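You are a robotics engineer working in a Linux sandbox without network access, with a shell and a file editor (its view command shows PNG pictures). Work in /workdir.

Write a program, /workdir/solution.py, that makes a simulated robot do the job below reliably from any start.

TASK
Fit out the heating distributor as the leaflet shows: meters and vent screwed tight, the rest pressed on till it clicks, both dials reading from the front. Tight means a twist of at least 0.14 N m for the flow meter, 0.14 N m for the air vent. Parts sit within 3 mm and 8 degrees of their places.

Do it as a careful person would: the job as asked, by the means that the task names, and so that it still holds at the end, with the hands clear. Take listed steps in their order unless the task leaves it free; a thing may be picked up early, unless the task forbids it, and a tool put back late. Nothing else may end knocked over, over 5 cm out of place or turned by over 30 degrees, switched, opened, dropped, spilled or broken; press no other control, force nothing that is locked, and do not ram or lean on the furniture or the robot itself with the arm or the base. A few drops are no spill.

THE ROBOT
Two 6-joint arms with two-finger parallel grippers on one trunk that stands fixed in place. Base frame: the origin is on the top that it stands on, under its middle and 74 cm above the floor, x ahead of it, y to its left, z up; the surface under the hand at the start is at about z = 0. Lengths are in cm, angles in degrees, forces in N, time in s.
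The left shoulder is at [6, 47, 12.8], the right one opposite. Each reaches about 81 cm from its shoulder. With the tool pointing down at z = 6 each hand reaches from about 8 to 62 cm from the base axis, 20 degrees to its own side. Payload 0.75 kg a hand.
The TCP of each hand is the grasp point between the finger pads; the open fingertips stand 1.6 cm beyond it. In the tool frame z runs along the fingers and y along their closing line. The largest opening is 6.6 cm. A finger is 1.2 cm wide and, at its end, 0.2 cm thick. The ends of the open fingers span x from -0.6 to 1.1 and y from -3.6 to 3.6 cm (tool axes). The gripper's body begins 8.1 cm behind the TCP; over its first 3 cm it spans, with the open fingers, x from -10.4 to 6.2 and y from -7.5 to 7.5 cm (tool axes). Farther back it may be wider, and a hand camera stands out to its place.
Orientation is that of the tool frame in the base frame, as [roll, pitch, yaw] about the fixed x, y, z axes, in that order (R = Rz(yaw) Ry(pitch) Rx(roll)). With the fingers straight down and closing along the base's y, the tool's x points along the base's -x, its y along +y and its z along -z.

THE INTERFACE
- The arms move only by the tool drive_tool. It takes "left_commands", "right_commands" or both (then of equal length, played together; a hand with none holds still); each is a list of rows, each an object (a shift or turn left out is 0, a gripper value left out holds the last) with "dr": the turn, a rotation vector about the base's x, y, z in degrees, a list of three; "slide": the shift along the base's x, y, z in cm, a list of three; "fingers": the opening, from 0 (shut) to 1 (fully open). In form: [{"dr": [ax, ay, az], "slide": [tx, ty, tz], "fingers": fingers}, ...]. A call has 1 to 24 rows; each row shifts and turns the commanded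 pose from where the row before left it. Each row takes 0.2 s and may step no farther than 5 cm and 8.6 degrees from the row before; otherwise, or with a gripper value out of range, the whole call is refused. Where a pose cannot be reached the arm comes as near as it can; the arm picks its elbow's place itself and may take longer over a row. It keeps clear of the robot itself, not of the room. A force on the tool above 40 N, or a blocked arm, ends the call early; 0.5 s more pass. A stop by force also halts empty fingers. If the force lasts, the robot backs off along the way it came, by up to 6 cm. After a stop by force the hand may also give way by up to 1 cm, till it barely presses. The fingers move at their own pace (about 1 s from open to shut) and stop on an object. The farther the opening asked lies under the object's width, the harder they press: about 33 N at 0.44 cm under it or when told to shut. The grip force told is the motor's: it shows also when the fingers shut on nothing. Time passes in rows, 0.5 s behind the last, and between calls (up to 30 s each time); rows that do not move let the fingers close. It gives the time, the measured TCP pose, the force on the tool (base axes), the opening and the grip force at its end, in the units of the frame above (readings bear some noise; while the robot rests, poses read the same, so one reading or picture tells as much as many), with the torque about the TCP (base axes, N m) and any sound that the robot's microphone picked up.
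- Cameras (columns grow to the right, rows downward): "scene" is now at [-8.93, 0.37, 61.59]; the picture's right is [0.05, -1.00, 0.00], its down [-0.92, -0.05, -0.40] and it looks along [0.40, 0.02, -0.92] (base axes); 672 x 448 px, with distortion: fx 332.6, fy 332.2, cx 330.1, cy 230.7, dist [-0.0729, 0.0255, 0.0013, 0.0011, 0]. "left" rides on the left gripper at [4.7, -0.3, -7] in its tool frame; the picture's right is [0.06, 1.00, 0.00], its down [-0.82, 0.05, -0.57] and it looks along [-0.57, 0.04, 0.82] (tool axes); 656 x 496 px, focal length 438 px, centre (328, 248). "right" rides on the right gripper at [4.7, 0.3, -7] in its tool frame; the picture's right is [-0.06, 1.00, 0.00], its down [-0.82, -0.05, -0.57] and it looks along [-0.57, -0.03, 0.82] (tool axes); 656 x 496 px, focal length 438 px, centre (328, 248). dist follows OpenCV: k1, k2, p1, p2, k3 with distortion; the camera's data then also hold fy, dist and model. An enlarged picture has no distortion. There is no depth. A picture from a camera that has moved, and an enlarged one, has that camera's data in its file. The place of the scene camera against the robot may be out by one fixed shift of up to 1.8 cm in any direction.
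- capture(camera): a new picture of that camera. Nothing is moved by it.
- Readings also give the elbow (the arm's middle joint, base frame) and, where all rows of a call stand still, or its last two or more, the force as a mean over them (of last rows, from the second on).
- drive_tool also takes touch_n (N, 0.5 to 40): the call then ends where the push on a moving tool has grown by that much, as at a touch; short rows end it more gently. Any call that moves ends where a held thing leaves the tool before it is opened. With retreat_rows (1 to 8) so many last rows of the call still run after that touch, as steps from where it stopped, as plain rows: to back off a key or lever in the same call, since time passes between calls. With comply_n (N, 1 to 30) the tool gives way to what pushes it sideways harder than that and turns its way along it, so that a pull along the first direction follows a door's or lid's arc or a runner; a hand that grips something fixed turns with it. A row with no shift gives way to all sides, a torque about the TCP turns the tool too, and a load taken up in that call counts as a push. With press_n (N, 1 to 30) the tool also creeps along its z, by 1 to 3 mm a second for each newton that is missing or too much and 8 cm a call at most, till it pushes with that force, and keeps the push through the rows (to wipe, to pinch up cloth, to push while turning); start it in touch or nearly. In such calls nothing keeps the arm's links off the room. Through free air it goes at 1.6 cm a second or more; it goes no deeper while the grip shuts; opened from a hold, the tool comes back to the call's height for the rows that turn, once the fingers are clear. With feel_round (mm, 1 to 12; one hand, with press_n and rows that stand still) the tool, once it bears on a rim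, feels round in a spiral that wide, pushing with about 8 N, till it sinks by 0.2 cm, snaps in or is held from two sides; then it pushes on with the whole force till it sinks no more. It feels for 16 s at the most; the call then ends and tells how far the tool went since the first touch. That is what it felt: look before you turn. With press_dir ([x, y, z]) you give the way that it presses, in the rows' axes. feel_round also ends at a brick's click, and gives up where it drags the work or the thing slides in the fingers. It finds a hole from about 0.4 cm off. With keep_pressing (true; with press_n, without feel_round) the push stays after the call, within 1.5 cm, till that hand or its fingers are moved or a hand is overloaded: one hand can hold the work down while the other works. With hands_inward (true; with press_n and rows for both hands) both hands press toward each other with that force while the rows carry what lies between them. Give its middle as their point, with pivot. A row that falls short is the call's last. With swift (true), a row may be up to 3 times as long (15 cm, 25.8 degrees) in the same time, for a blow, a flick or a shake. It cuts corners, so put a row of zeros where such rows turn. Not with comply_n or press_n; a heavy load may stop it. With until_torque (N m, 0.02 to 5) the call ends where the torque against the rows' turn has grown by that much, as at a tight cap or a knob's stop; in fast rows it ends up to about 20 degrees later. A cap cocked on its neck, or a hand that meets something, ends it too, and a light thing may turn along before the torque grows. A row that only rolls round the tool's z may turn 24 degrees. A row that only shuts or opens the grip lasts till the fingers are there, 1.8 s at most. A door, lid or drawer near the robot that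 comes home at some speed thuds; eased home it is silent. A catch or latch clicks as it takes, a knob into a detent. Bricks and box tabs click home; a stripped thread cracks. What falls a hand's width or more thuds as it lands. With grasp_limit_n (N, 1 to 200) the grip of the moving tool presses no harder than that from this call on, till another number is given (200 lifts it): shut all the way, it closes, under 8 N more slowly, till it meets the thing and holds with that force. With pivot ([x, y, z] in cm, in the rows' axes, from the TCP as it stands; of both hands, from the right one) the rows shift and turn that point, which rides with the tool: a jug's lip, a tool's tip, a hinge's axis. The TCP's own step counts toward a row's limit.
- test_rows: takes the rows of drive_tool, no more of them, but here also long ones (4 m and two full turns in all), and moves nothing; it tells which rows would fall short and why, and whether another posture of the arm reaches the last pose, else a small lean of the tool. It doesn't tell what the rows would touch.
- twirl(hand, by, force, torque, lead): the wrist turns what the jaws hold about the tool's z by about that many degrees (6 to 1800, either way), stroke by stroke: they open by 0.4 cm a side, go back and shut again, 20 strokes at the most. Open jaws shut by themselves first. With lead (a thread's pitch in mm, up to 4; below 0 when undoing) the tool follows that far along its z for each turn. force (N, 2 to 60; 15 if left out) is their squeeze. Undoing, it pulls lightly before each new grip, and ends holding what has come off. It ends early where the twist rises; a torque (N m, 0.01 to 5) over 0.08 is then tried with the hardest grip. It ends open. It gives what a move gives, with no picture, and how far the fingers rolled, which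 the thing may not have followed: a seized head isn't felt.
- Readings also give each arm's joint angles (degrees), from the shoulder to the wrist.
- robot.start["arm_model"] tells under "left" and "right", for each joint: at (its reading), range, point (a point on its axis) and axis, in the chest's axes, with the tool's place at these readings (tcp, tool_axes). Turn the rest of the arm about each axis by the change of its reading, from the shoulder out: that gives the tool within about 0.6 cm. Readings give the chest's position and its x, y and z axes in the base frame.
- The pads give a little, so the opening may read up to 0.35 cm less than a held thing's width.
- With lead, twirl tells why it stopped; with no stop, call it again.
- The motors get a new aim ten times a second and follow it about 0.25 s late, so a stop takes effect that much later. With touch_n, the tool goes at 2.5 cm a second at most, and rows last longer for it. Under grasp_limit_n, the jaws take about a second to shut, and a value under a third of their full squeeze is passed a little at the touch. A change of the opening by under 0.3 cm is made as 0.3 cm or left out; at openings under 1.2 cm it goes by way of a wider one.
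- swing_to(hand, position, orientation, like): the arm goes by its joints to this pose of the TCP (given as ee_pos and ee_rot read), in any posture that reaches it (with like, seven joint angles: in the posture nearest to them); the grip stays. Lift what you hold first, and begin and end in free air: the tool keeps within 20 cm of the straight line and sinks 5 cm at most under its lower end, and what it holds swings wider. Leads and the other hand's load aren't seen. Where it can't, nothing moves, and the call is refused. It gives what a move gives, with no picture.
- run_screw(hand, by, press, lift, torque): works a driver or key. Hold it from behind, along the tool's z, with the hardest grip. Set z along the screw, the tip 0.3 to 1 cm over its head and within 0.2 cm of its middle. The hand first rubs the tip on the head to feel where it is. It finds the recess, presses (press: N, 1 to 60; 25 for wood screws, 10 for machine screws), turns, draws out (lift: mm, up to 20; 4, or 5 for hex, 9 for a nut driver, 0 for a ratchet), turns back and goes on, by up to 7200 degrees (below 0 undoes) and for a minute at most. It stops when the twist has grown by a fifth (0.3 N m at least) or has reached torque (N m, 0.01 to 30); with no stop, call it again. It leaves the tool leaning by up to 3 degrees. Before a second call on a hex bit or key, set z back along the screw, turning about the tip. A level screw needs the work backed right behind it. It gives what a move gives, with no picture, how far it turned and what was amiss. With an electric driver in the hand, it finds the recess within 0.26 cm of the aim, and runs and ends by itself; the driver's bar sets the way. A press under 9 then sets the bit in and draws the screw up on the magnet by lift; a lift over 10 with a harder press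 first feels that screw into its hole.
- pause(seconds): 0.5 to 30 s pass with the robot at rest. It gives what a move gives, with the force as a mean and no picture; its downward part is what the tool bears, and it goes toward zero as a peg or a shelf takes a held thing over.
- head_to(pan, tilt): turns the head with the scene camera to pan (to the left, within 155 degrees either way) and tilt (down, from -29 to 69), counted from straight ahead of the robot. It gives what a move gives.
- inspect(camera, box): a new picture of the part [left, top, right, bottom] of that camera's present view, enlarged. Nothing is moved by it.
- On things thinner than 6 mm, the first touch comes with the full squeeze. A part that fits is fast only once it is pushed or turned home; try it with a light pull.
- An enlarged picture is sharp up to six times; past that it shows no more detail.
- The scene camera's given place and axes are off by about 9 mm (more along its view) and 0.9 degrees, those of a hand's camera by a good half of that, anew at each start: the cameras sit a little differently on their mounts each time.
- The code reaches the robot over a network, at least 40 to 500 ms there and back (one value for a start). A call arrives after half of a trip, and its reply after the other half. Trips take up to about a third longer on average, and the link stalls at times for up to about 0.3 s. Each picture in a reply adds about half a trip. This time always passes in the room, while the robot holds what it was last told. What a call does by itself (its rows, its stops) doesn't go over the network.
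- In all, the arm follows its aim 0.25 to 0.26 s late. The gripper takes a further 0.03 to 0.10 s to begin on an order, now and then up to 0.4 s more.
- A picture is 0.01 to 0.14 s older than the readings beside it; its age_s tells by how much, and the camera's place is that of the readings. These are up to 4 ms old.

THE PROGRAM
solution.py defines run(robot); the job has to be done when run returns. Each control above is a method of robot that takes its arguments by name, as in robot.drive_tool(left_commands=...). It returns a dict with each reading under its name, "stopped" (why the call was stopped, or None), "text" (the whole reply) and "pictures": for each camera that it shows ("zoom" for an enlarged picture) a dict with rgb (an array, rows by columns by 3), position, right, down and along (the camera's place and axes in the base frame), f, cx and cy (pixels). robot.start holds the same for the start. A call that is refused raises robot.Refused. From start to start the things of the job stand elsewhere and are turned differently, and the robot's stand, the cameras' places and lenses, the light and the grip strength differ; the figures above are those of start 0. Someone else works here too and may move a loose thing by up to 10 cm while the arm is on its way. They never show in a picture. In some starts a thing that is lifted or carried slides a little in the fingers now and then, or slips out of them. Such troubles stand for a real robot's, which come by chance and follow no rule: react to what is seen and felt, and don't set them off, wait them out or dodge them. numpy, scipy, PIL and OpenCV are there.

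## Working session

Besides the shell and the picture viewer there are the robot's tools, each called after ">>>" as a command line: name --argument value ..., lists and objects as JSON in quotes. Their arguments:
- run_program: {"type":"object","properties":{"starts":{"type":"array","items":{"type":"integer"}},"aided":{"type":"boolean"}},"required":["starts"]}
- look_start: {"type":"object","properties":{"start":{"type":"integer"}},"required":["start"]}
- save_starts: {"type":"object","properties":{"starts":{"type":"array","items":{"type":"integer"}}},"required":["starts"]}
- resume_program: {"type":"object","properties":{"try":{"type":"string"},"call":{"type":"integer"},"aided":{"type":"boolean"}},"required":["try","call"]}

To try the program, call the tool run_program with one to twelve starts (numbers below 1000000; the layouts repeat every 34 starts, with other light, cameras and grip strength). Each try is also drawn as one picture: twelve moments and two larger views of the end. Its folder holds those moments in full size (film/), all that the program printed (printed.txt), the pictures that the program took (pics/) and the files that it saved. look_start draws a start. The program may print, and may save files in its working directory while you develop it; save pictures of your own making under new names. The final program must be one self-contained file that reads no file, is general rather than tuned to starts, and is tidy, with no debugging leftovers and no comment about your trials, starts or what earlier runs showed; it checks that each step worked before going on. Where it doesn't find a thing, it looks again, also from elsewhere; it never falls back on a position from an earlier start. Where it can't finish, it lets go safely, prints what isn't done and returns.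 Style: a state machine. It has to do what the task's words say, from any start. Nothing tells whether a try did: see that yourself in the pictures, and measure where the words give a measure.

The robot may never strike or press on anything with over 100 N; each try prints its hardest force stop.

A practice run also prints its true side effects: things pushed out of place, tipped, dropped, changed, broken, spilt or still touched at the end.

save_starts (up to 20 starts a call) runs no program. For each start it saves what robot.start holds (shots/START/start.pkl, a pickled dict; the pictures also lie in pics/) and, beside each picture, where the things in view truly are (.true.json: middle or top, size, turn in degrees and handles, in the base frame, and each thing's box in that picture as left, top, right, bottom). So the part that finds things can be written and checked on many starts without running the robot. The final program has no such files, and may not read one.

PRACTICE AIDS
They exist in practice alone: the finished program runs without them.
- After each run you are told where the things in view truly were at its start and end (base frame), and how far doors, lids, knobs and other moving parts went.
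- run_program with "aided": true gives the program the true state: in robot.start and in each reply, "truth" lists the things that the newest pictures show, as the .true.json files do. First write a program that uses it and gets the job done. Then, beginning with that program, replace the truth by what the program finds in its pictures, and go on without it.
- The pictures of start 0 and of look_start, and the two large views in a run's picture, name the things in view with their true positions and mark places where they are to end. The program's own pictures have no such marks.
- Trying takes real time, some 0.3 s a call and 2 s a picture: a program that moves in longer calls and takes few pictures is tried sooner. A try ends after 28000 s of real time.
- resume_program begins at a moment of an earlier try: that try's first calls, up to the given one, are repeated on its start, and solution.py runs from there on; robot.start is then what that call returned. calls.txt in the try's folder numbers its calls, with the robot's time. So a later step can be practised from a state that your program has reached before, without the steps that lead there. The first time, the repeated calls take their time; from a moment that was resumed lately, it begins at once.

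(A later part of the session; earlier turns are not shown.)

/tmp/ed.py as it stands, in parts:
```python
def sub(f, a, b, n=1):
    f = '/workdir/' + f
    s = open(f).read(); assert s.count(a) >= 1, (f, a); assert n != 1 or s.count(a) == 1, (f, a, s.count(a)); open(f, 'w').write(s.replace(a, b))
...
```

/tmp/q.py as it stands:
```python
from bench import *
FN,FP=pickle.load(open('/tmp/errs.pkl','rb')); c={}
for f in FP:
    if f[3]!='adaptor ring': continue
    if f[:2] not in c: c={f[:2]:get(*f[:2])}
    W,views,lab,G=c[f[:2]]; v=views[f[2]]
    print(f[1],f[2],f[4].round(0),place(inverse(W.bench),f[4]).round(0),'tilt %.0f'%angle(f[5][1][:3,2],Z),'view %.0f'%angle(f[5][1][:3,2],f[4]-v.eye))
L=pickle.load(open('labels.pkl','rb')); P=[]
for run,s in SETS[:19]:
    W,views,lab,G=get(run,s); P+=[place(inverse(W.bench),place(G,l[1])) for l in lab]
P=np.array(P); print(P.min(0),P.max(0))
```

```bash
cd /workdir && cat dev/hook.py dev/ed.py dev/rb.py dev/q.py; cat dev/cfg.py; ls runs/024_start1/pics | head -20; ls runs/024_start1/pics | wc -l; head -5 runs/024_start1/calls.txt; df -h . | tail -1
```

```text
# ======== dev hook
import os, sys, time, traceback, resource
np.set_printoptions(precision=2, suppress=True, linewidth=200)
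LOG = open('log.txt', 'w')
def log(*a): print(*a, file=LOG, flush=True)
class Spy:
    def __init__(s, r): s.r = r; s.start = r.start; s.Refused = r.Refused; s.n = 0; s.t = 0; s.truth = r.start.get('truth'); s.last = r.start; s.said = ''
    def __getattr__(s, name):
        def call(**k):
            x = getattr(s.r, name)(**k); s.n += 1; s.t = x.get('time_s', s.t); s.truth = x.get('truth', s.truth)
            if 'left_width' in x: s.last = x
            extra = [l for l in x['text'].split('\n') if l.strip() and not l.startswith(('left_', 'right_', 'time_s', 'chest', 'head pan', 'stops so far', 'left joints', 'right joints'))]
            extra = [l for l in extra if 'joints allow a turn' not in l]
            if extra and (name == 'drive_tool' or x.get('heard')): log('  #%d' % s.n, name, '|'.join(extra)[:300])
            return x
        return call
J = [None]
def rel_truth(kind, p):
    R = J[0].robot
    if not R.truth: return ''
    D = [t for t in R.truth if t['name'] == 'heating distributor'][0]; G = J[0].calibration.site(DISTRIBUTOR) @ inverse(pose([*D['centre'][:2], 0]) @ about(2, D['yaw']))
    L = [t for t in R.truth if t['name'] == kind.name and length(place(G, t['centre']) - p) < 2]
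    return ' TRUE %s tilt %s yaw %s z %s' % (place(G, L[0]['centre']) - p, L[0]['tilt'], L[0]['yaw'], L[0]['foot_top_z']) if L else ''
def draw(v, solid, T, img, col, others=()):
    P, _ = v.open_edges(solid, T, others)
    for u in v.pixels(place(T, P))[::2]: cv2.circle(img, (int(u[0] * 16), int(u[1] * 16)), 10, col, -1, cv2.LINE_AA, 4)
def snap(view, tag):
    W = J[0].world; img = np.clip(view.rgb / max(1, view.gain[1]) if view.source[0] == 'scene' else view.rgb, 0, 255).astype(np.uint8)
    if view.source[0] == 'scene':
        for p in W.parts: draw(view, p.kind.solid, W.pose_of(p), img, (0, 255, 0))
    else:
        p = J[0].part
        if p: draw(view, p.kind.solid, W.pose_of(p), img, (0, 255, 0), W.occluders([p]))
    cv2.putText(img, '%d %s' % (J[0].robot.n, tag), (5, 22), 0, 0.7, (255, 255, 0), 2); cv2.imwrite('v%04d.jpg' % J[0].robot.n, img[..., ::-1], [cv2.IMWRITE_JPEG_QUALITY, 80])
def wrap_(cls, name, after=None, before=None):
    f = getattr(cls, name)
    @functools.wraps(f)
    def g(self, *a, **k):
        c = before(self, *a, **k) if before else None
        r = f(self, *a, **k)
        if after: after(self, r, c, *a, **k)
        return r
    setattr(cls, name, g)
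def head(name):
    def b(j, *a):
        p = j.part; s = j.stance
        log('%s #%d t%.0f cpu%.0f' % (name.upper(), j.robot.n, j.robot.t, time.process_time()), j.task and (j.task[0].name, j.task[1]), j.arm.hand, 'sb%.1f' % j.setbacks[j.task],
            *(['at', j.world.middle_of(p), 'tilt %.0f' % angle(j.world.pose_of(p)[:3, 2], Z), 'cost %.1f' % s.cost, s.hand, 'slant %.0f' % angle(s.tool[:3, 2], -Z), 'open %.1f' % s.opening, 'elbow %.0f' % joints_for(s.hand, s.tool)[2]] if p and s and s.tool is not None and p in j.world.parts and name in ('approach', 'pick', 'perch', 'set_down', 'press_on_top') else []))
    return b
for n in 'draw_off get_bearings choose search approach lost pick carry put_away set_down perch press turn screw face recover finish make_room come_away press_on_top'.split():
    if hasattr(Job, n): wrap_(Job, n, before=head(n))
LAST = [None]; TRK = []
def a_track(W, r, c, *a, **k): TRK.append(r); LAST[0] = max(TRK, key=lambda s: 2 * s.support + s.agreement)
wrap_(World, 'track', a_track)
def dump(view, tag, **more):
    import pickle
    j = J[0]; W = j.world
    pickle.dump(dict(rgb=np.clip(view.rgb, 0, 255).astype(np.uint8), f=view.focal, c=view.centre, camera=view.camera, gain=view.gain, name=view.source[0], opening=j.arm.opening, tool=j.arm.tool, mount=j.calibration.mount(j.arm.hand), sites=(W.distributor, W.bench, W.leaflet), parts=[(p.kind.name, p.pose, p.trust, p.seat, p.home, p is j.part) for p in W.parts], **more), open('d%04d_%s.pkl' % (j.robot.n, tag), 'wb'))
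def sq(s): return 'sup %.2f agr %.2f shr %.2f n%d' % (s.support, s.agreement, s.share, len(TRK)) if s else '-'
def a_spot(W, r, c, view, part, *a, **k):
    if part is J[0].part:
        f = W.pose_of(part); log('   spot #%d' % J[0].robot.n, r, sq(LAST[0]), 'moved', W.middle_of(part) - c[0], '%.0f' % angle(f[:3, 2], c[1]), 'tilt %.0f' % angle(f[:3, 2], Z), *(['seat', part.pose[:3, 3] - part.kind.seats[part.seat]] if part.seat is not None else []), rel_truth(part.kind, W.middle_of(part))); snap(view, 'spot %s' % r); r or dump(view, 'spot')
wrap_(World, 'spot', a_spot, lambda W, view, part, *a, **k: (W.middle_of(part), W.pose_of(part)[:3, 2], TRK.clear()))
def a_prep(W, r, c, view):
    d = twist_to(c, W.distributor)
    if r and (length(d[:3]) > 0.15 or r.support < 0.6): log('   D', '%.2f' % r.support, r.count, d)
    if not r and length(J[0].arm.tool[:3, 3] - W.distributor[:3, 3]) < 22 and J[0].arm.tool[2, 3] > 10: log('   D none')
wrap_(World, 'prepare', a_prep, lambda W, view: W.distributor)
def a_surv(W, r, c, view):
    if view.source[0] == 'scene' or len(W.parts) != c: log('   survey', view.source[0], [len(W.loose(k)) for k in ALL], 'missing', [W.missing(k) for k in ALL]); snap(view, 'survey'); view.source[0] == 'scene' and any(W.missing(k) for k in ALL) and dump(view, 'survey')
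wrap_(World, 'survey', a_surv, lambda W, *a, **k: len(W.parts)); wrap_(World, 'fill_in', a_surv, lambda W, *a, **k: len(W.parts))
def a_hold(j, r, c, view, slack):
    a, b = inverse(c), inverse(j.grasp); m = j.part.kind.grip.height * Z
    log('   hold #%d' % j.robot.n, r, sq(LAST[0]), 'moved', place(b, m) - place(a, m), 'turn %.1f' % angle(a[:3, 2], b[:3, 2]), 'grip', place(b, m), 'w %.2f' % j.arm.opening, rel_truth(j.part.kind, j.world.middle_of(j.part))); snap(view, 'hold %s' % r); (r and len(TRK) < 2) or dump(view, 'hold', grasp=c)
wrap_(Job, 'check_hold', a_hold, lambda j, *a: (TRK.clear(), j.grasp)[1])
def armstate(a):
    r = J[0].robot.last; return 'F %s T %s w %.2f/%.0f' % (r[a.hand + '_force'], r[a.hand + '_torque'], a.opening, r[a.hand + '_gripper_force'])
def seatstate(j):
    T = inverse(j.plan.seat) @ j.arm.tool @ inverse(j.grasp); return 'rel %s %s' % (T[:3, 3], np.degrees(T[:2, 2]))
wrap_(Arm, 'glide', lambda a, r, c, *g, **k: k.get('free') is False and log('   down #%d' % J[0].robot.n, twist_to(g[-1], a.tool)[:3], seatstate(J[0]) if J[0].grasp is not None and length(J[0].offset()) < 4 else '', armstate(a)))
wrap_(Arm, 'push', lambda a, r, c, goal, force, point: log('   push', force[2], seatstate(J[0]) if J[0].grasp is not None else twist_to(goal, a.tool), armstate(a)))
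wrap_(Arm, 'fingers', lambda a, r, c, o, **k: o == 0 and log('   shut #%d' % J[0].robot.n, 'tool moved', twist_to(c, a.tool)[:3], armstate(a)), lambda a, *x, **k: a.tool)
wrap_(Arm, 'settle', lambda a, r, c, goal, tol, *x, **k: tol < 0.5 and log('   settle', J[0].robot.n - c, twist_to(a.tool, goal)[:3]), lambda *x, **k: J[0].robot.n)
wrap_(Job, 'sweep', lambda j, r, c, frame, grasp, start, end, *a, **k: j.grasp is not None and log('   sweep %.0f>%.0f' % (start, end), 'turned %.0f' % j.part.turned, 'off', twist_to(frame @ about(2, end) @ grasp, j.arm.tool)[:3], armstate(j.arm)))
wrap_(Job, 'misturn', lambda j, r, c, view: (log('   misturn', r), snap(view, 'misturn %s' % r)))
wrap_(Job, 'after', before=lambda j, state, m: log('MISHAP #%d' % j.robot.n, state.__name__, m))
LAGS = []
wrap_(Arm, 'follow', lambda a, r, c, path, *x, **k: k.get('free', True) and LAGS.append((a.hand, path[-1], a.joints, c)), lambda a, *x, **k: a.joints)
ALL = KINDS
def run(robot):
    import pickle, glob
    cfg = {}; exec(open('/workdir/dev/cfg.py').read(), globals(), cfg)
    start = next((int(f.split('/')[-2]) for f in glob.glob('/workdir/shots/*/start.pkl') if cfg['ONLY'].get(int(f.split('/')[-2])) and pickle.load(open(f, 'rb'))['pictures']['scene']['f'] == robot.start['pictures']['scene']['f']), None)
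    J[0] = job = Job(Spy(robot))
    if start is not None:
        keep = cfg['ONLY'][start]
        for k in ALL:
            for i in range(len(k.seats)):
                if k not in keep and (k, i) not in keep: job.setbacks[k, i] = 99
    try: job.run()
    except Exception: log(traceback.format_exc()); print('CRASH', traceback.format_exc()[-400:])
    log('END #%d t%.0f cpu%.0f mem%d' % (job.robot.n, job.robot.t, time.process_time(), resource.getrusage(resource.RUSAGE_SELF).ru_maxrss / 1024), job.calibration.state)
    pickle.dump(LAGS, open('lags.pkl', 'wb'))
def sub(f, a, b, n=1):
    f = '/workdir/' + f
    s = open(f).read(); assert s.count(a) >= 1, (f, a); assert n != 1 or s.count(a) == 1, (f, a, s.count(a)); open(f, 'w').write(s.replace(a, b))
def between(f, a, z, b):
    """replace from the start of a up to (not including) z"""
    f = '/workdir/' + f
    s = open(f).read(); assert s.count(a) == 1, (f, a, s.count(a)); i = s.index(a); j = s.index(z, i + len(a)); open(f, 'w').write(s[:i] + b + s[j:])
from lib import *
import re
from PIL import Image
BYNAME={k.name:k for k in KINDS}
def undump(f):
    d=pickle.load(open(f,'rb')); v=View({'rgb':d['rgb'],'f':d['f'],'cx':d['c'][0]+0.5,'cy':d['c'][1]+0.5},d['camera'],(d['name'],None)); v.gain=d['gain']
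    if d['name']!='scene': v.riders=finger_bodies(inverse(d['mount']),d['opening'])
    W=World(None); W.distributor,W.bench,W.leaflet=d['sites']; W.ground=Terrain([Body(b,W.bench) for b in BENCH.blocks]); part=None
    for n,p,t,seat,home,me in d['parts']:
        W.parts.append(Part(BYNAME[n],p,t,seat,home)); part=W.parts[-1] if me else part
    return W,v,part,d
def rebuild(run,s,n,opening=5.1):
    """view of call n, with the world of the nearest dump"""
    D='/workdir/runs/%03d_start%d/'%(run,s); f=min(glob.glob(D+'d*.pkl'),key=lambda f:abs(int(f.split('/')[-1][1:5])-n)); W=undump(f)[0]
    txt=open(D+'log.txt').read(); state=np.array(txt[txt.rindex('END #'):].split('[')[1].split(']')[0].split(),float)
    cal=Calibration(pickle.load(open('/workdir/shots/%d/start.pkl'%s,'rb'))); cal.state=state
    pf=[p for p in glob.glob(D+'pics/%03d_*.png'%n) if 'scene' not in p][0]; hand=pf.split('_')[-1][:-4]; j=json.load(open(pf[:-3]+'json')); j['rgb']=np.array(Image.open(pf).convert('RGB'))
    v=cal.view(j,hand,joints_for(hand,camera_pose(j)@inverse(cal.nominal[hand])),opening); balance(v,W.bench,W.bodies()); return W,v
from rb import *
for n in (744,748,752,756,765):
    W,v=rebuild(24,1,n); W.parts=[p for p in W.parts if length(W.middle_of(p)[:2]-[11,-9.3])>4]
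    part=Part(ACTUATOR,None); o=[]
    for flip in (0,180):
        fr=pose((11.1,-9.3,2.0))@about(2,HEAD+flip)@about(1,90)@pose(-ACTUATOR.solid.middle) if 'HEAD' in globals() else None
        if fr is None:
            s=sight(v,ACTUATOR,np.array([11.1,-9.3,2.0]),W.bench,W.ground,W.bodies()); HEAD=bearing(s.pose[:3,2]); fr=s.pose
        s=W.track(v,part,fr,ROUGHLY); o.append('%.2f %.2f m%.1f'%(s.support,s.agreement,merit(s)))
    s=sight(v,ACTUATOR,np.array([11.1,-9.3,2.0]),W.bench,W.ground,W.bodies())
    print(n,o,s and (round(wrap(bearing(s.pose[:3,2])-HEAD)),round(merit(s),1)))
ONLY={}
000_left.json
000_left.png
000_right.json
000_right.png
000_scene.json
000_scene.png
004_scene.json
004_scene.png
005_zoom.json
005_zoom.png
006_zoom.json
006_zoom.png
007_zoom.json
007_zoom.png
008_zoom.json
008_zoom.png
009_zoom.json
009_zoom.png
010_zoom.json
010_zoom.png
722
1 1.8 s drive_tool
2 3.5 s drive_tool
3 5.0 s head_to
4 5.3 s capture
5 5.8 s inspect
/dev/vda        252G  7.0G   75G   9% /
```

```bash
cd /workdir && ls runs/024_start1/pics | tail -8; ls runs/024_start1/pics | awk -F_ '{print $1}' | uniq | sed -n '150,330p' | tr '\n' ' '; sed -n '740,770p' runs/024_start1/calls.txt; W=200 ./L 24 1 | grep -n -A28 "#74[0-9]" | sed -n 1,60p
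```

```text
996_zoom.json
996_zoom.png
997_zoom.json
997_zoom.png
998_zoom.json
998_zoom.png
999_zoom.json
999_zoom.png
210 212 217 219 223 229 232 234 247 257 270 281 283 285 291 293 296 302 305 307 319 331 342 355 358 361 366 368 371 377 380 382 394 406 419 431 434 436 441 444 449 452 454 459 461 466 471 478 481 483 489 491 494 500 508 510 512 518 520 523 529 536 539 548 550 552 557 559 562 567 574 577 579 585 587 590 596 599 602 609 613 615 622 624 627 633 638 640 642 647 649 652 661 664 666 676 678 680 685 687 690 695 698 700 709 712 714 719 722 727 733 736 741 753 755 757 763 766 768 771 775 780 783 787 789 794 797 803 807 811 815 821 825 829 834 835 836 837 838 839 840 843 847 851 856 857 858 859 860 861 862 865 870 875 880 881 882 883 884 885 886 889 892 896 901 902 903 904 905 906 907 910 915 920 926 927 928 929 930 931 932 740 1325.5 s drive_tool
741 1326.6 s drive_tool
742 1328.0 s drive_tool
743 1329.7 s drive_tool
744 1330.1 s capture
745 1336.2 s drive_tool
746 1341.9 s drive_tool
747 1343.0 s drive_tool
748 1343.3 s capture
749 1349.4 s drive_tool
750 1350.5 s drive_tool
751 1355.7 s drive_tool
752 1356.1 s capture
753 1361.8 s drive_tool
754 1367.5 s drive_tool
755 1368.5 s drive_tool
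756 1368.8 s capture
757 1370.5 s drive_tool
758 1372.0 s drive_tool
759 1377.9 s drive_tool
760 1383.1 s drive_tool
761 1383.6 s capture
762 1389.1 s drive_tool
763 1394.9 s drive_tool
764 1396.0 s drive_tool
765 1396.4 s capture
766 1402.5 s drive_tool
767 1403.8 s drive_tool
768 1409.1 s drive_tool
769 1409.5 s capture
770 1411.2 s drive_tool
546: down #741 [0.02 0.1 0.22] F [-2.3, 1.3, 7.6] T [0.03, -0.22, -0.18] w 3.91/24
547: spot #744 True sup 0.62 agr 0.91 shr 1.00 n2 moved [0.26 -0.41 -0.1] 0 tilt 90 TRUE [-0.11 0.03 0.08] tilt 90 yaw 122.0 z [-0.7, 4.7]
548:CHOOSE #744 t1330 cpu61 ('actuator head', 0) right sb2.1
549:APPROACH #744 t1330 cpu62 ('actuator head', 0) right sb2.1 at [11.2 -9.34 1.92] tilt 90 cost 4.9 left slant 35 open 5.1 elbow 69
550: spot #748 True sup 0.75 agr 0.55 shr 1.00 n2 moved [-0.94 -0.04 0.31] 179 tilt 90 TRUE [0.82 0.07 -0.23] tilt 90 yaw 122.0 z [-0.7, 4.7]
551- spot #752 True sup 0.53 agr 0.86 shr 0.96 n2 moved [0.62 -0.19 -0.28] 176 tilt 87 TRUE [0.19 0.18 0.05] tilt 90 yaw 122.0 z [-0.7, 4.7]
552- spot #756 True sup 0.75 agr 0.58 shr 0.99 n2 moved [-0.63 0.17 0.28] 176 tilt 89 TRUE [0.82 0. -0.23] tilt 90 yaw 122.0 z [-0.7, 4.7]
553-MISHAP #756 approach no way to take hold of this actuator head
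554-RECOVER #756 t1368 cpu63 ('actuator head', 0) left sb3.1
555-CHOOSE #758 t1372 cpu63 ('actuator head', 0) left sb3.1
556-APPROACH #758 t1372 cpu63 ('actuator head', 0) left sb3.1 at [10.25 -9.4 2.23] tilt 89 cost 6.5 right slant 49 open 5.1 elbow 129
557- spot #761 True sup 0.56 agr 0.87 shr 0.88 n2 moved [0.49 -0.25 -0.27] 176 tilt 87 TRUE [0.3 0.25 0.03] tilt 90 yaw 122.0 z [-0.7, 4.7]
558- spot #765 True sup 0.74 agr 0.54 shr 1.00 n2 moved [-0.5 0.25 0.32] 176 tilt 89 TRUE [0.81 -0.01 -0.28] tilt 90 yaw 122.0 z [-0.7, 4.7]
559- spot #769 True sup 0.55 agr 0.86 shr 0.92 n2 moved [0.55 -0.29 -0.39] 176 tilt 87 TRUE [0.24 0.24 0.1] tilt 90 yaw 122.0 z [-0.7, 4.7]
560-MISHAP #769 approach no way to take hold of this actuator head
561-RECOVER #769 t1409 cpu64 ('actuator head', 0) right sb4.1
562- D 0.71 1290 [-0.05 0.47 0.09 0.1 -0.08 0.11]
563- survey scene [0, 0, 0, 0, 3, 1, 1] missing [0, 0, 0, 0, 0, 0, 0]
564-CHOOSE #780 t1419 cpu66 ('actuator head', 0) right sb4.1
565-APPROACH #780 t1419 cpu67 ('actuator head', 0) right sb4.1 at [10.96 -9.14 2.07] tilt 90 cost 5.9 left slant 35 open 5.1 elbow 70
566- spot #783 True sup 0.75 agr 0.57 shr 1.00 n2 moved [-0.74 -0.25 0.17] 179 tilt 89 TRUE [0.76 0.36 -0.24] tilt 90 yaw 122.0 z [-0.7, 4.7]
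567- D 0.72 585 [0.09 -0.31 -0.01 0.03 0.02 0.02]
568- spot #787 True sup 0.52 agr 0.87 shr 0.98 n2 moved [0.68 -0.11 -0.34] 176 tilt 87 TRUE [0.19 0.17 0.1] tilt 90 yaw 122.0 z [-0.7, 4.7]
569- spot #791 True sup 0.75 agr 0.56 shr 1.00 n2 moved [-0.65 0.13 0.33] 176 tilt 89 TRUE [0.84 0.04 -0.23] tilt 90 yaw 122.0 z [-0.7, 4.7]
570-MISHAP #791 approach no way to take hold of this actuator head
571-RECOVER #791 t1458 cpu68 ('actuator head', 0) left sb5.1
572- D 0.73 1281 [-0.08 0.32 0.01 -0.03 -0.02 0.02]
573- survey scene [0, 0, 0, 0, 3, 1, 1] missing [0, 0, 0, 0, 0, 0, 0]
574-CHOOSE #802 t1469 cpu70 ('actuator head', 0) left sb5.1
575-APPROACH #802 t1469 cpu71 ('actuator head', 0) left sb5.1 at [10.98 -9.15 2.08] tilt 90 cost 5.9 left slant 35 open 5.1 elbow 70
576- spot #805 True sup 0.76 agr 0.56 shr 1.00 n2 moved [-0.7 -0.23 0.18] 179 tilt 89 TRUE [0.72 0.34 -0.26] tilt 90 yaw 122.0 z [-0.7, 4.7]
577- spot #810 True sup 0.64 agr 0.92 shr 1.00 n2 moved [0.71 -0.03 -0.29] 177 tilt 88 TRUE [0.01 0.37 0.03] tilt 90 yaw 122.0 z [-0.7, 4.7]
578- spot #815 True sup 0.76 agr 0.55 shr 1.00 n2 moved [-0.74 -0. 0.34] 177 tilt 89 TRUE [0.75 0.38 -0.31] tilt 90 yaw 122.0 z [-0.7, 4.7]
```

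```bash
cd /workdir/dev && cat lib.py | head -20 && python3 - <<'E'
from ed import *
sub('dev/rb.py', "    pf=[p for p in glob.glob(D+'pics/%03d_*.png'%n) if 'scene' not in p][0];", "    calls=[int(l.split()[0]) for l in open(D+'calls.txt') if l.split()[-1] in('capture','inspect')]; pics=sorted([p for p in glob.glob(D+'pics/*.png') if '/000_' not in p],key=lambda p:int(p.split('/')[-1].split('_')[0])); assert len(calls)==len(pics),(len(calls),len(pics))\n    pf=pics[calls.index(n)];")
E
python3 q.py
```

```text
import sys,glob,pickle,time,json
sys.path.insert(0,'/workdir')
for _f in sorted(glob.glob('/workdir/src/*.py')): exec(compile(open(_f).read(),_f,'exec'))
from mont import mont
np.set_printoptions(precision=2,suppress=True,linewidth=170)
def draw(v,solid,T,others=(),img=None,scale=1,col=(0,255,0)):
    P,_=v.open_edges(solid,T,others); uv=v.pixels(place(T,P))
    if img is None: img=cv2.resize(v.rgb,None,fx=scale,fy=scale,interpolation=cv2.INTER_CUBIC)
    for u in (uv+0.5)*scale-0.5: cv2.circle(img,(int(u[0]*16),int(u[1]*16)),12,col,-1,cv2.LINE_AA,4)
    return img
def oldview(cal,pic):
    if pic['cam']=='scene': told=camera_pose(pic); return View(pic,cal.camera('scene',told)),told
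    h=pic['hand']; q=joints_for(h,pose(pic['tp'],pic['tR']))
    return View(pic,cal.camera(h,q),finger_bodies(tool_at(h,q+cal.offsets(h)),pic['w'])),q
def bundle(make,p,free,items,widths,reg=1.0):
    """items: [view,pose,prior,expected,others]"""
    for sg in widths:
        S=make(p); Ss=[make({**p,k:p[k]+1e-7}) for k in free]
        A=np.eye(len(free))*reg; b=np.zeros(len(free)); scs=[]
        for it in items:
744 ['0.53 0.87 m5.0', '0.48 0.73 m1.6'] (0, np.float64(4.9))
748 ['0.75 0.82 m7.6', '0.55 0.74 m2.8'] (-1, np.float64(7.6))
752 ['0.59 0.90 m6.5', '0.44 0.74 m1.4'] (0, np.float64(4.9))
756 ['0.75 0.84 m8.3', '0.54 0.71 m2.1'] (-1, np.float64(8.3))
765 ['0.75 0.81 m7.4', '0.55 0.74 m2.8'] (-1, np.float64(7.4))
```

```bash
cd /workdir && cat src/a_geometry.py src/d_kinematics.py
```

```text
import functools
import itertools
from collections import Counter, namedtuple
from contextlib import suppress
from dataclasses import dataclass

import cv2
import numpy as np
from scipy.spatial import ConvexHull
from scipy.spatial.transform import Rotation

cv2.setNumThreads(1)

# ------------------------------------------------------------------ geometry
# Lengths are in cm and angles in degrees. A pose is a 4 x 4 matrix; a twist is a shift
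# and a turn (a rotation vector) about the pose's own origin.

X, Y, Z = np.eye(3)


def length(v):
    return np.linalg.norm(v, axis=-1)


def unit(v):
    v = np.asarray(v, float)
    return v / np.maximum(length(v), 1e-12)[..., None]


def angle(a, b):
    return np.degrees(np.arccos(np.clip(np.sum(unit(a) * unit(b), -1), -1, 1)))


def bearing(v):
    return np.degrees(np.arctan2(v[..., 1], v[..., 0]))


def wrap(degrees):
    return (degrees + 180) % 360 - 180


def turn(vector):
    return cv2.Rodrigues(np.radians(np.asarray(vector, float)))[0]


def turn_of(matrix):
    return Rotation.from_matrix(matrix).as_rotvec(degrees=True)


def turn_between(a, b):
    """The shortest turn that takes direction a to direction b."""
    axis = np.cross(a, b)
    if length(axis) < 1e-9:
        axis = np.cross(a, X if abs(a[0]) < 0.9 else Y)
    return turn(unit(axis) * angle(a, b))


def about(axis, degrees):
    """Poses turned about axis 0, 1 or 2, for one angle or an array of them."""
    a = np.radians(degrees)
    i, j = (axis + 1) % 3, (axis + 2) % 3
    result = np.zeros(np.shape(a) + (4, 4))
    result[..., 3, 3] = result[..., axis, axis] = 1
    result[..., i, i] = result[..., j, j] = np.cos(a)
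    result[..., j, i] = np.sin(a)
    result[..., i, j] = -result[..., j, i]
    return result


def pose(position=(0, 0, 0), axes=np.eye(3)):
    result = np.eye(4)
    result[:3, :3], result[:3, 3] = axes, position
    return result


def along_axis(position, axis):
    return pose(position, turn_between(Z, unit(axis)))


def inverse(frame):
    return pose(-frame[:3, :3].T @ frame[:3, 3], frame[:3, :3].T)


def place(frame, points):
    return np.asarray(points, float) @ frame[:3, :3].T + frame[:3, 3]


def place_all(frames, points):
    """The points as each of many poses places them."""
    return points @ np.swapaxes(frames[..., :3, :3], -1, -2) + frames[..., None, :3, 3]


def shifted(frame, shift):
    result = frame.copy()
    result[..., :3, 3] += shift
    return result


def nudged(frame, twist):
    return pose(frame[:3, 3] + twist[:3], turn(twist[3:]) @ frame[:3, :3])


def twist_to(frame, goal):
    return np.r_[goal[:3, 3] - frame[:3, 3], turn_of(goal[:3, :3] @ frame[:3, :3].T)]


def lever(offset):
    """Turns a twist about the origin into the same twist about a point at this offset."""
    return np.block([[np.eye(3), np.radians(np.cross(np.eye(3), offset)).T], [np.zeros((3, 3)), np.eye(3)]])


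def certainty(spread, axes=np.eye(3), pivot=(0, 0, 0)):
    """The information matrix of a twist with these standard deviations along the axes at the pivot."""
    to_pivot = np.kron(np.eye(2), axes.T) @ lever(pivot)
    return to_pivot.T @ np.diag(1 / np.square(spread)) @ to_pivot


def ramp(value, zero, one):
    return np.clip((value - zero) / (one - zero), 0, 1)


def grid(xs, ys):
    return np.stack(np.meshgrid(xs, ys, indexing="ij"), -1)


def line(a, b, spacing):
    return np.linspace(a, b, max(2, int(np.ceil(np.linalg.norm(np.subtract(a, b)) / spacing)) + 1))


# -------------------------------------------------------------------- solids

class Lathe:
    """A solid of turned pieces, each (origin, axis, profile).

    A profile lists (radius, height, paint) corners; the paint is that of the band to the
    next corner. Pieces that are only round by approximation come under `rough`: they
    hide and block, but give no edges.
    """

    def __init__(self, pieces, rough=(), spacing=0.2):
        bands, paints, points, tangents, limbs = [], [], [], [], []
        for index, (origin, axis, profile) in enumerate([*pieces, *rough]):
            frame, sharp = along_axis(origin, axis), index < len(pieces)
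            for (r0, h0, paint), (r1, h1, _) in zip(profile, profile[1:]):
                bands.append([*origin, *frame[:3, 2], r0, h0, r1, h1 + 1e-3 * (h0 == h1)])
                paints.append(paint)
                limbs.append(round(abs(h1 - h0) / spacing) * sharp)
            for radius, height in dict.fromkeys(c[:2] for c in profile if c[0] > 0 and sharp):
                spokes = about(2, np.linspace(0, 360, 6 + int(6 * radius / spacing), endpoint=False))
                points.append(place(frame, spokes[:, :3, 0] * radius + Z * height))
                tangents.append(spokes[:, :3, 1] @ frame[:3, :3].T)
        self.bands, self.paints = np.array(bands), np.array(paints)
        self.rim_points, self.rim_tangents = np.vstack(points), np.vstack(tangents)
        self.limb_band = np.repeat(np.arange(len(bands)), limbs)
        self.limb_share = np.concatenate([(np.arange(n) + 0.5) / max(n, 1) for n in limbs])
        ends = np.vstack([self.bands[:, :3] + self.bands[:, 3:6] * self.bands[:, [k]] for k in (7, 9)])
        self.middle = (ends.min(0) + ends.max(0)) / 2
        self.size = np.hypot(length(ends - self.middle), np.r_[self.bands[:, 6], self.bands[:, 8]]).max()

    def edges(self, eye):
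        """Points and directions of the rims and of the outlines as seen from the eye."""
        band = self.bands[self.limb_band]
        origin, axis, (r0, h0, r1, h1) = band[:, :3], band[:, 3:6], band[:, 6:].T
        height = np.sum((eye - origin) * axis, 1)
        out = eye - origin - height[:, None] * axis
        slope, rise = (r1 - r0) / (h1 - h0), self.limb_share * (h1 - h0)
        cos = (r0 + slope * (height - h0)) / np.maximum(length(out), 1e-6)
        sin, keep = np.sqrt(1 - np.minimum(cos ** 2, 1)), np.abs(cos) < 0.99
        points, tangents = [self.rim_points], [self.rim_tangents]
        for side in (1, -1):
            spoke = cos[:, None] * unit(out) + side * sin[:, None] * np.cross(axis, unit(out))
            centre = origin + axis * (h0 + rise)[:, None]
            points.append((centre + spoke * (r0 + slope * rise)[:, None])[keep])
            tangents.append(unit(axis + spoke * slope[:, None])[keep])
        return np.vstack(points), np.vstack(tangents)

    def meet(self, eye, rays):
        """How far each unit ray from the eye goes till it meets each band."""
        origin, axis, (r0, h0, r1, h1) = self.bands[:, :3], self.bands[:, 3:6], self.bands[:, 6:].T
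        offset, slope = eye - origin, (r1 - r0) / (h1 - h0)
        height = np.sum(offset * axis, 1)
        radius = r0 + slope * (height - h0)
        climb = rays @ axis.T
        a = 1 - climb ** 2 * (1 + slope ** 2)
        b = rays @ offset.T - climb * (height + slope * radius)
        square = b * b - a * (np.sum(offset ** 2, 1) - height ** 2 - radius ** 2)
        ray, band = np.nonzero((square > 0) & (a != 0))
        a, b, root = a[ray, band], b[ray, band], np.sqrt(square[ray, band])
        found = np.full(len(ray), np.inf)
        for t in ((-b - root) / a, (-b + root) / a):
            share = (height[band] + t * climb[ray, band] - h0[band]) / (h1 - h0)[band]
            found = np.where((share >= 0) & (share <= 1) & (t > 0) & (t < found), t, found)
        result = np.full(climb.shape, np.inf)
        result[ray, band] = found
        return result

    def depth(self, eye, rays):
        return self.meet(eye, rays).min(1)

    @functools.cache
    def skin(self, spacing):
        """Points all over the surface."""
        points = []
        for band in self.bands:
            spokes = about(2, np.linspace(0, 360, 6 + int(6.3 * max(band[6::2]) / spacing)))[:, :3, 0]
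            circles = [spokes * radius + Z * height for radius, height in line(band[6:8], band[8:], spacing)]
            points.append(place(along_axis(band[:3], band[3:6]), np.vstack(circles)))
        return np.vstack(points)


class Block:
    """A convex solid, given by its corners."""

    def __init__(self, corners):
        self.corners = np.array(corners, float)
        self.planes = np.unique(ConvexHull(self.corners).equations.round(6), axis=0)
        self.middle = (self.corners.min(0) + self.corners.max(0)) / 2
        self.size = length(self.corners - self.middle).max()

    def depth(self, eye, rays):
        closing = rays @ self.planes[:, :3].T
        t = -(self.planes[:, :3] @ eye + self.planes[:, 3]) / np.where(closing == 0, 1e-12, closing)
        enter, leave = np.where(closing < 0, t, 0).max(1), np.where(closing >= 0, t, np.inf).min(1)
        return np.where(enter < leave, enter, np.inf)


def lattice(corners, counts):
    """Points on the faces of a block whose eight corners come in the order of a box's."""
    shares = [np.linspace((1, 0), (0, 1), count) for count in counts]
    points = np.einsum("ai,bj,ck,ijkx->abcx", *shares, np.reshape(corners, (2, 2, 2, 3)))
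    points[1:-1, 1:-1, 1:-1] = np.nan
    return points[np.isfinite(points[..., 0])]


def box(xs, ys, zs):
    return Block(list(itertools.product(xs, ys, zs)))


class Wire:
    """Straight edges, each given by its two ends, and the blocks that hide some of them."""

    def __init__(self, segments, spacing, blocks=()):
        runs = [line(a, b, spacing) for a, b in segments]
        self.points = np.vstack(runs)
        self.tangents = np.vstack([np.tile(unit(run[-1] - run[0]), (len(run), 1)) for run in runs])
        self.blocks = blocks
        self.middle = self.points.mean(0)
        self.size = length(self.points - self.middle).max()

    def edges(self, eye):
        return self.points, self.tangents

    def depth(self, eye, rays):
        return np.min([np.full(len(rays), np.inf), *(block.depth(eye, rays) for block in self.blocks)], 0)


def framework(blocks, spacing):
    """Boxes as one solid with edges."""
    return Wire([(a, b) for block in blocks for a, b in itertools.combinations(block.corners, 2)
                 if np.sum(a != b) == 1], spacing, blocks)


Body = namedtuple("Body", "solid pose")


def first_hit(bodies, eye, rays):
    """How far each unit ray from the eye goes till it meets one of the bodies."""
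    nearest = np.full(len(rays), np.inf)
    for solid, frame in bodies:
        middle = place(frame, solid.middle) - eye
        near = np.flatnonzero(middle @ middle - np.maximum(rays @ middle, 0) ** 2 < solid.size ** 2)
        if len(near):
            depth = solid.depth(place(inverse(frame), eye), rays[near] @ frame[:3, :3])
            nearest[near] = np.minimum(nearest[near], depth)
    return nearest


# ---------------------------------------------------------------- kinematics
# Joints: waist, shoulder, elbow, forearm roll, wrist pitch, wrist roll.

HANDS = ("left", "right")
SHOULDER = {"left": np.array([6, 47, 12.8]), "right": np.array([6, -47, 12.8])}
UPPER_ARM, FOREARM, HAND_LENGTH, UPPER_ARM_BEND = 30.585, 30.0, 19.97, 11.227
WRIST_REACH = 60.05
JOINT_LOW = np.array([-170, -98, 22, -165, 8, -168])
JOINT_HIGH = np.array([170, 66, 172, 165, 121, 168])
POINTING_DOWN = about(1, 180)


def links(hand, joints):
    """The poses of elbow, wrist and tool, for one set of joint angles or many."""
    q = np.moveaxis(np.asarray(joints, float), -1, 0)
    elbow = pose(SHOULDER[hand]) @ about(2, q[0]) @ about(1, q[1] + UPPER_ARM_BEND) @ pose(Z * UPPER_ARM)
    wrist = elbow @ about(1, q[2] - 90 - UPPER_ARM_BEND) @ pose(X * FOREARM) @ about(0, q[3])
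    return elbow, wrist, wrist @ about(1, q[4] + 90) @ about(2, q[5]) @ pose(Z * HAND_LENGTH)


def tool_at(hand, joints):
    return links(hand, joints)[2]


def joints_for(hand, tool):
    """The elbow-up joint angles for tool poses; out of reach, the elbow comes out straight."""
    wrist = tool[..., :3, 3] - HAND_LENGTH * tool[..., :3, 2] - SHOULDER[hand]
    span = length(wrist)
    rise = np.arccos(np.clip((UPPER_ARM ** 2 + span ** 2 - FOREARM ** 2) / (2 * UPPER_ARM * span), -1, 1))
    fold = np.arccos(np.clip((span ** 2 - UPPER_ARM ** 2 - FOREARM ** 2) / (2 * UPPER_ARM * FOREARM), -1, 1))
    waist = bearing(wrist)
    shoulder = angle(wrist, Z) - np.degrees(rise) - UPPER_ARM_BEND
    elbow = np.degrees(fold) + UPPER_ARM_BEND
    rest = np.swapaxes(about(2, waist) @ about(1, shoulder + elbow), -1, -2) @ tool
    roll = np.degrees(np.arctan2(rest[..., 1, 2], rest[..., 0, 2]))
    pitch = np.degrees(np.arccos(np.clip(rest[..., 2, 2], -1, 1)))
    spin = np.degrees(np.arctan2(rest[..., 2, 1], -rest[..., 2, 0]))
    return np.stack([waist, shoulder, elbow, roll, pitch, spin], -1)


def joint_margins(joints):
    return np.minimum(joints - JOINT_LOW, JOINT_HIGH - joints)


def within_reach(hand, tool):
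    """A tool pose, leaned outward about its TCP if the wrist can't get there otherwise."""
    out = tool[:3, 3] - SHOULDER[hand]
    widest = (out @ out + HAND_LENGTH ** 2 - WRIST_REACH ** 2) / (2 * length(out) * HAND_LENGTH)
    excess = angle(tool[:3, 2], out) - np.degrees(np.arccos(np.clip(widest, -1, 1)))
    return nudged(tool, np.r_[0, 0, 0, unit(np.cross(tool[:3, 2], out)) * max(excess, 0)])


def joints_toward(hand, tool):
    """Joint angles for a tool pose, or for one near it that the arm can take up."""
    return np.clip(joints_for(hand, within_reach(hand, tool)), JOINT_LOW, JOINT_HIGH)


def straight(hand, start, goal):
    """Joint angles that lead the tool along a straight line."""
    twist = twist_to(start, goal)
    count = int(max(length(twist[:3]) / 2, length(twist[3:]) / 7)) + 1
    return [joints_toward(hand, nudged(start, twist * (k + 1) / count)) for k in range(count)]


def jacobian(hand, joints):
    """The tool's twist per degree of each joint."""
    tools = tool_at(hand, joints + np.vstack([np.zeros(6), np.eye(6) * 0.01]))
    return np.array([twist_to(tools[0], tool) for tool in tools[1:]]).T / 0.01


def read_pose(reply, hand):
    axes = Rotation.from_euler("xyz", reply[hand + "_ee_rot"], degrees=True).as_matrix()
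    return pose(reply[hand + "_ee_pos"], axes)


def camera_pose(picture):
    u, _, vt = np.linalg.svd(np.array([picture["right"], picture["down"], picture["along"]]).T)
    return pose(picture["position"], u @ vt)


# --------------------------------------------------------------- calibration

class Calibration:
    """A Kalman filter over what is unknown at a start, fed by pictures of known shapes.

    Its state holds each arm's joint offsets and camera mount error, the scene camera's
    error, and the x, y and yaw of the distributor and of the bench.
    """

    OFFSETS = {"left": slice(0, 6), "right": slice(6, 12)}
    MOUNT = {"left": slice(12, 18), "right": slice(18, 24), "scene": slice(24, 30)}
    SITE = {DISTRIBUTOR: slice(30, 33), BENCH: slice(33, 36)}
    NOISE = {DISTRIBUTOR: np.diag(np.square([0.02, 0.02, 0.03, 0.07, 0.07, 0.07])),
             BENCH: np.diag(np.square([0.1, 0.1, 0.15, 0.3, 0.3, 0.2]))}

    def __init__(self, start):
        joints, mount = [0.7, 0.7, 0.8, 2.2, 2.2, 2.5], [0.5] * 3 + [0.35] * 3
        self.state = np.zeros(36)
        self.spread = np.diag(np.square(joints * 2 + mount * 2 + [1.2] * 3 + [0.7] * 3 + [2.0] * 6))
        self.nominal = {hand: inverse(read_pose(start, hand)) @ camera_pose(start["pictures"][hand])
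                        for hand in HANDS}

    def offsets(self, hand):
        return self.state[self.OFFSETS[hand]]

    def mount(self, hand, state=None):
        return nudged(self.nominal[hand], (self.state if state is None else state)[self.MOUNT[hand]])

    def camera(self, name, told, state=None):
        """A camera's true pose from its arm's read joints or, for the scene camera, its told pose."""
        state = self.state if state is None else state
        if name == "scene":
            return told @ nudged(np.eye(4), state[self.MOUNT[name]])
        return tool_at(name, told + state[self.OFFSETS[name]]) @ self.mount(name, state)

    def site(self, solid, state=None):
        x, y, yaw = (self.state if state is None else state)[self.SITE[solid]]
        return pose((x, y, 0)) @ about(2, yaw)

    def set_site(self, solid, frame, doubt):
        index = self.SITE[solid]
        self.state[index] = *frame[:2, 3], bearing(frame[:3, 0])
        self.spread[index] = self.spread[:, index] = 0
        self.loosen(solid, doubt)

    def loosen(self, solid, doubt):
        """Allows for a solid having shifted by about this much."""
        self.spread[self.SITE[solid], self.SITE[solid]] += np.diag(np.square([doubt, doubt, 2 * doubt]))

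    def slopes(self, predict, state):
        base = predict(state)
        turns = np.array([predict(state + step) for step in np.eye(len(state)) * 1e-4])
        spin = Rotation.from_matrix(turns[:, :3, :3] @ base[:3, :3].T).as_rotvec(degrees=True)
        return base, np.c_[turns[:, :3, 3] - base[:3, 3], spin].T / 1e-4

    def observe(self, view, solid, predict, noise, others=(), least=0.55, start=None):
        """Fits a solid whose apparent pose depends on the state, and learns from the fit."""
        expected, slopes = self.slopes(predict, self.state)
        prior = np.linalg.inv(4 * (slopes @ self.spread @ slopes.T + noise))
        fit = view.locate(solid, expected, prior, others, start)
        if fit.count < 45 or fit.support < least + 0.1 * (fit.count < 100):
            return None
        noise = noise + np.linalg.inv(fit.information + 1e-3 * np.eye(6))
        state = self.state
        for _ in range(3):
            surprise = twist_to(expected, fit.pose) + slopes @ (state - self.state)
            weight = np.linalg.inv(slopes @ self.spread @ slopes.T + noise)
            gain = self.spread @ slopes.T @ weight
            state, shrink = self.state + gain @ surprise, gain @ slopes
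            if np.abs(gain @ surprise).max() < 0.2:
                break
            expected, slopes = self.slopes(predict, state)
        if surprise @ weight @ surprise > (200 if fit.support > 0.68 and fit.count > 500 else 40):
            return None
        self.state, self.spread = state, self.spread - shrink @ self.spread
        self.spread = (self.spread + self.spread.T) / 2
        return fit

    def see(self, view, solid, others=()):
        """Learns from the distributor or the bench in a view, and gives its pose as that view has it."""
        camera = view.camera
        to_origin = lever(self.site(solid)[:3, 3] - view.at_height(view.centre, PORT_TOP))
        fit = self.observe(view, solid,
                           lambda state: camera @ inverse(self.camera(*view.source, state)) @ self.site(solid, state),
                           to_origin @ self.NOISE[solid] @ to_origin.T, others)
        view.camera = self.camera(*view.source)
        return fit and fit._replace(pose=view.camera @ inverse(camera) @ fit.pose)

    def view(self, picture, name, told, opening=None):
        view = View(picture, self.camera(name, told), (name, told))
        if name != "scene":
            view.riders = finger_bodies(inverse(self.mount(name)), opening)
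        return view

    def see_fingers(self, picture, hand):
        """Learns the camera's place on the hand from the edges of the dark, open fingers."""
        view = View(picture, self.mount(hand))
        points, tangents = OPEN_FINGER_EDGES.points[::9], OPEN_FINGER_EDGES.tangents[::9]
        pixels, normals, _ = view.outline(np.eye(4), points, tangents)
        normals *= np.where(view.bare(view.eye + view.rays(pixels + 40 * normals), finger_bodies(np.eye(4), FULL_OPENING)),
                            1, -1)[:, None]
        slopes = np.dstack(np.gradient(cv2.GaussianBlur(view.tone.mean(2), (0, 0), 4), axis=(1, 0)))
        slopes = np.pad(slopes / (length(slopes)[..., None] + 0.03), ((1, 1), (1, 1), (0, 0)))
        shifts = np.array(list(itertools.product(np.arange(-2.1, 2.11, 0.12), repeat=3)))
        pixels = np.clip(view.pixels(points + shifts[:, None]) + 1.5, 0, view.size + 1).astype(int)
        best = shifts[np.sum(slopes[pixels[..., 1], pixels[..., 0]] * normals, (1, 2)).argmax()]
        start = view.refine(OPEN_FINGER_EDGES, pose(best), certainty([0.3] * 6), widths=(8, 6, 4, 2)).pose
        return self.observe(view, OPEN_FINGER_EDGES, lambda state: view.camera @ inverse(self.mount(hand, state)),
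                            np.diag(np.square([0.02, 0.02, 0.04, 0.2, 0.2, 0.2])), least=0.8, start=start)
```

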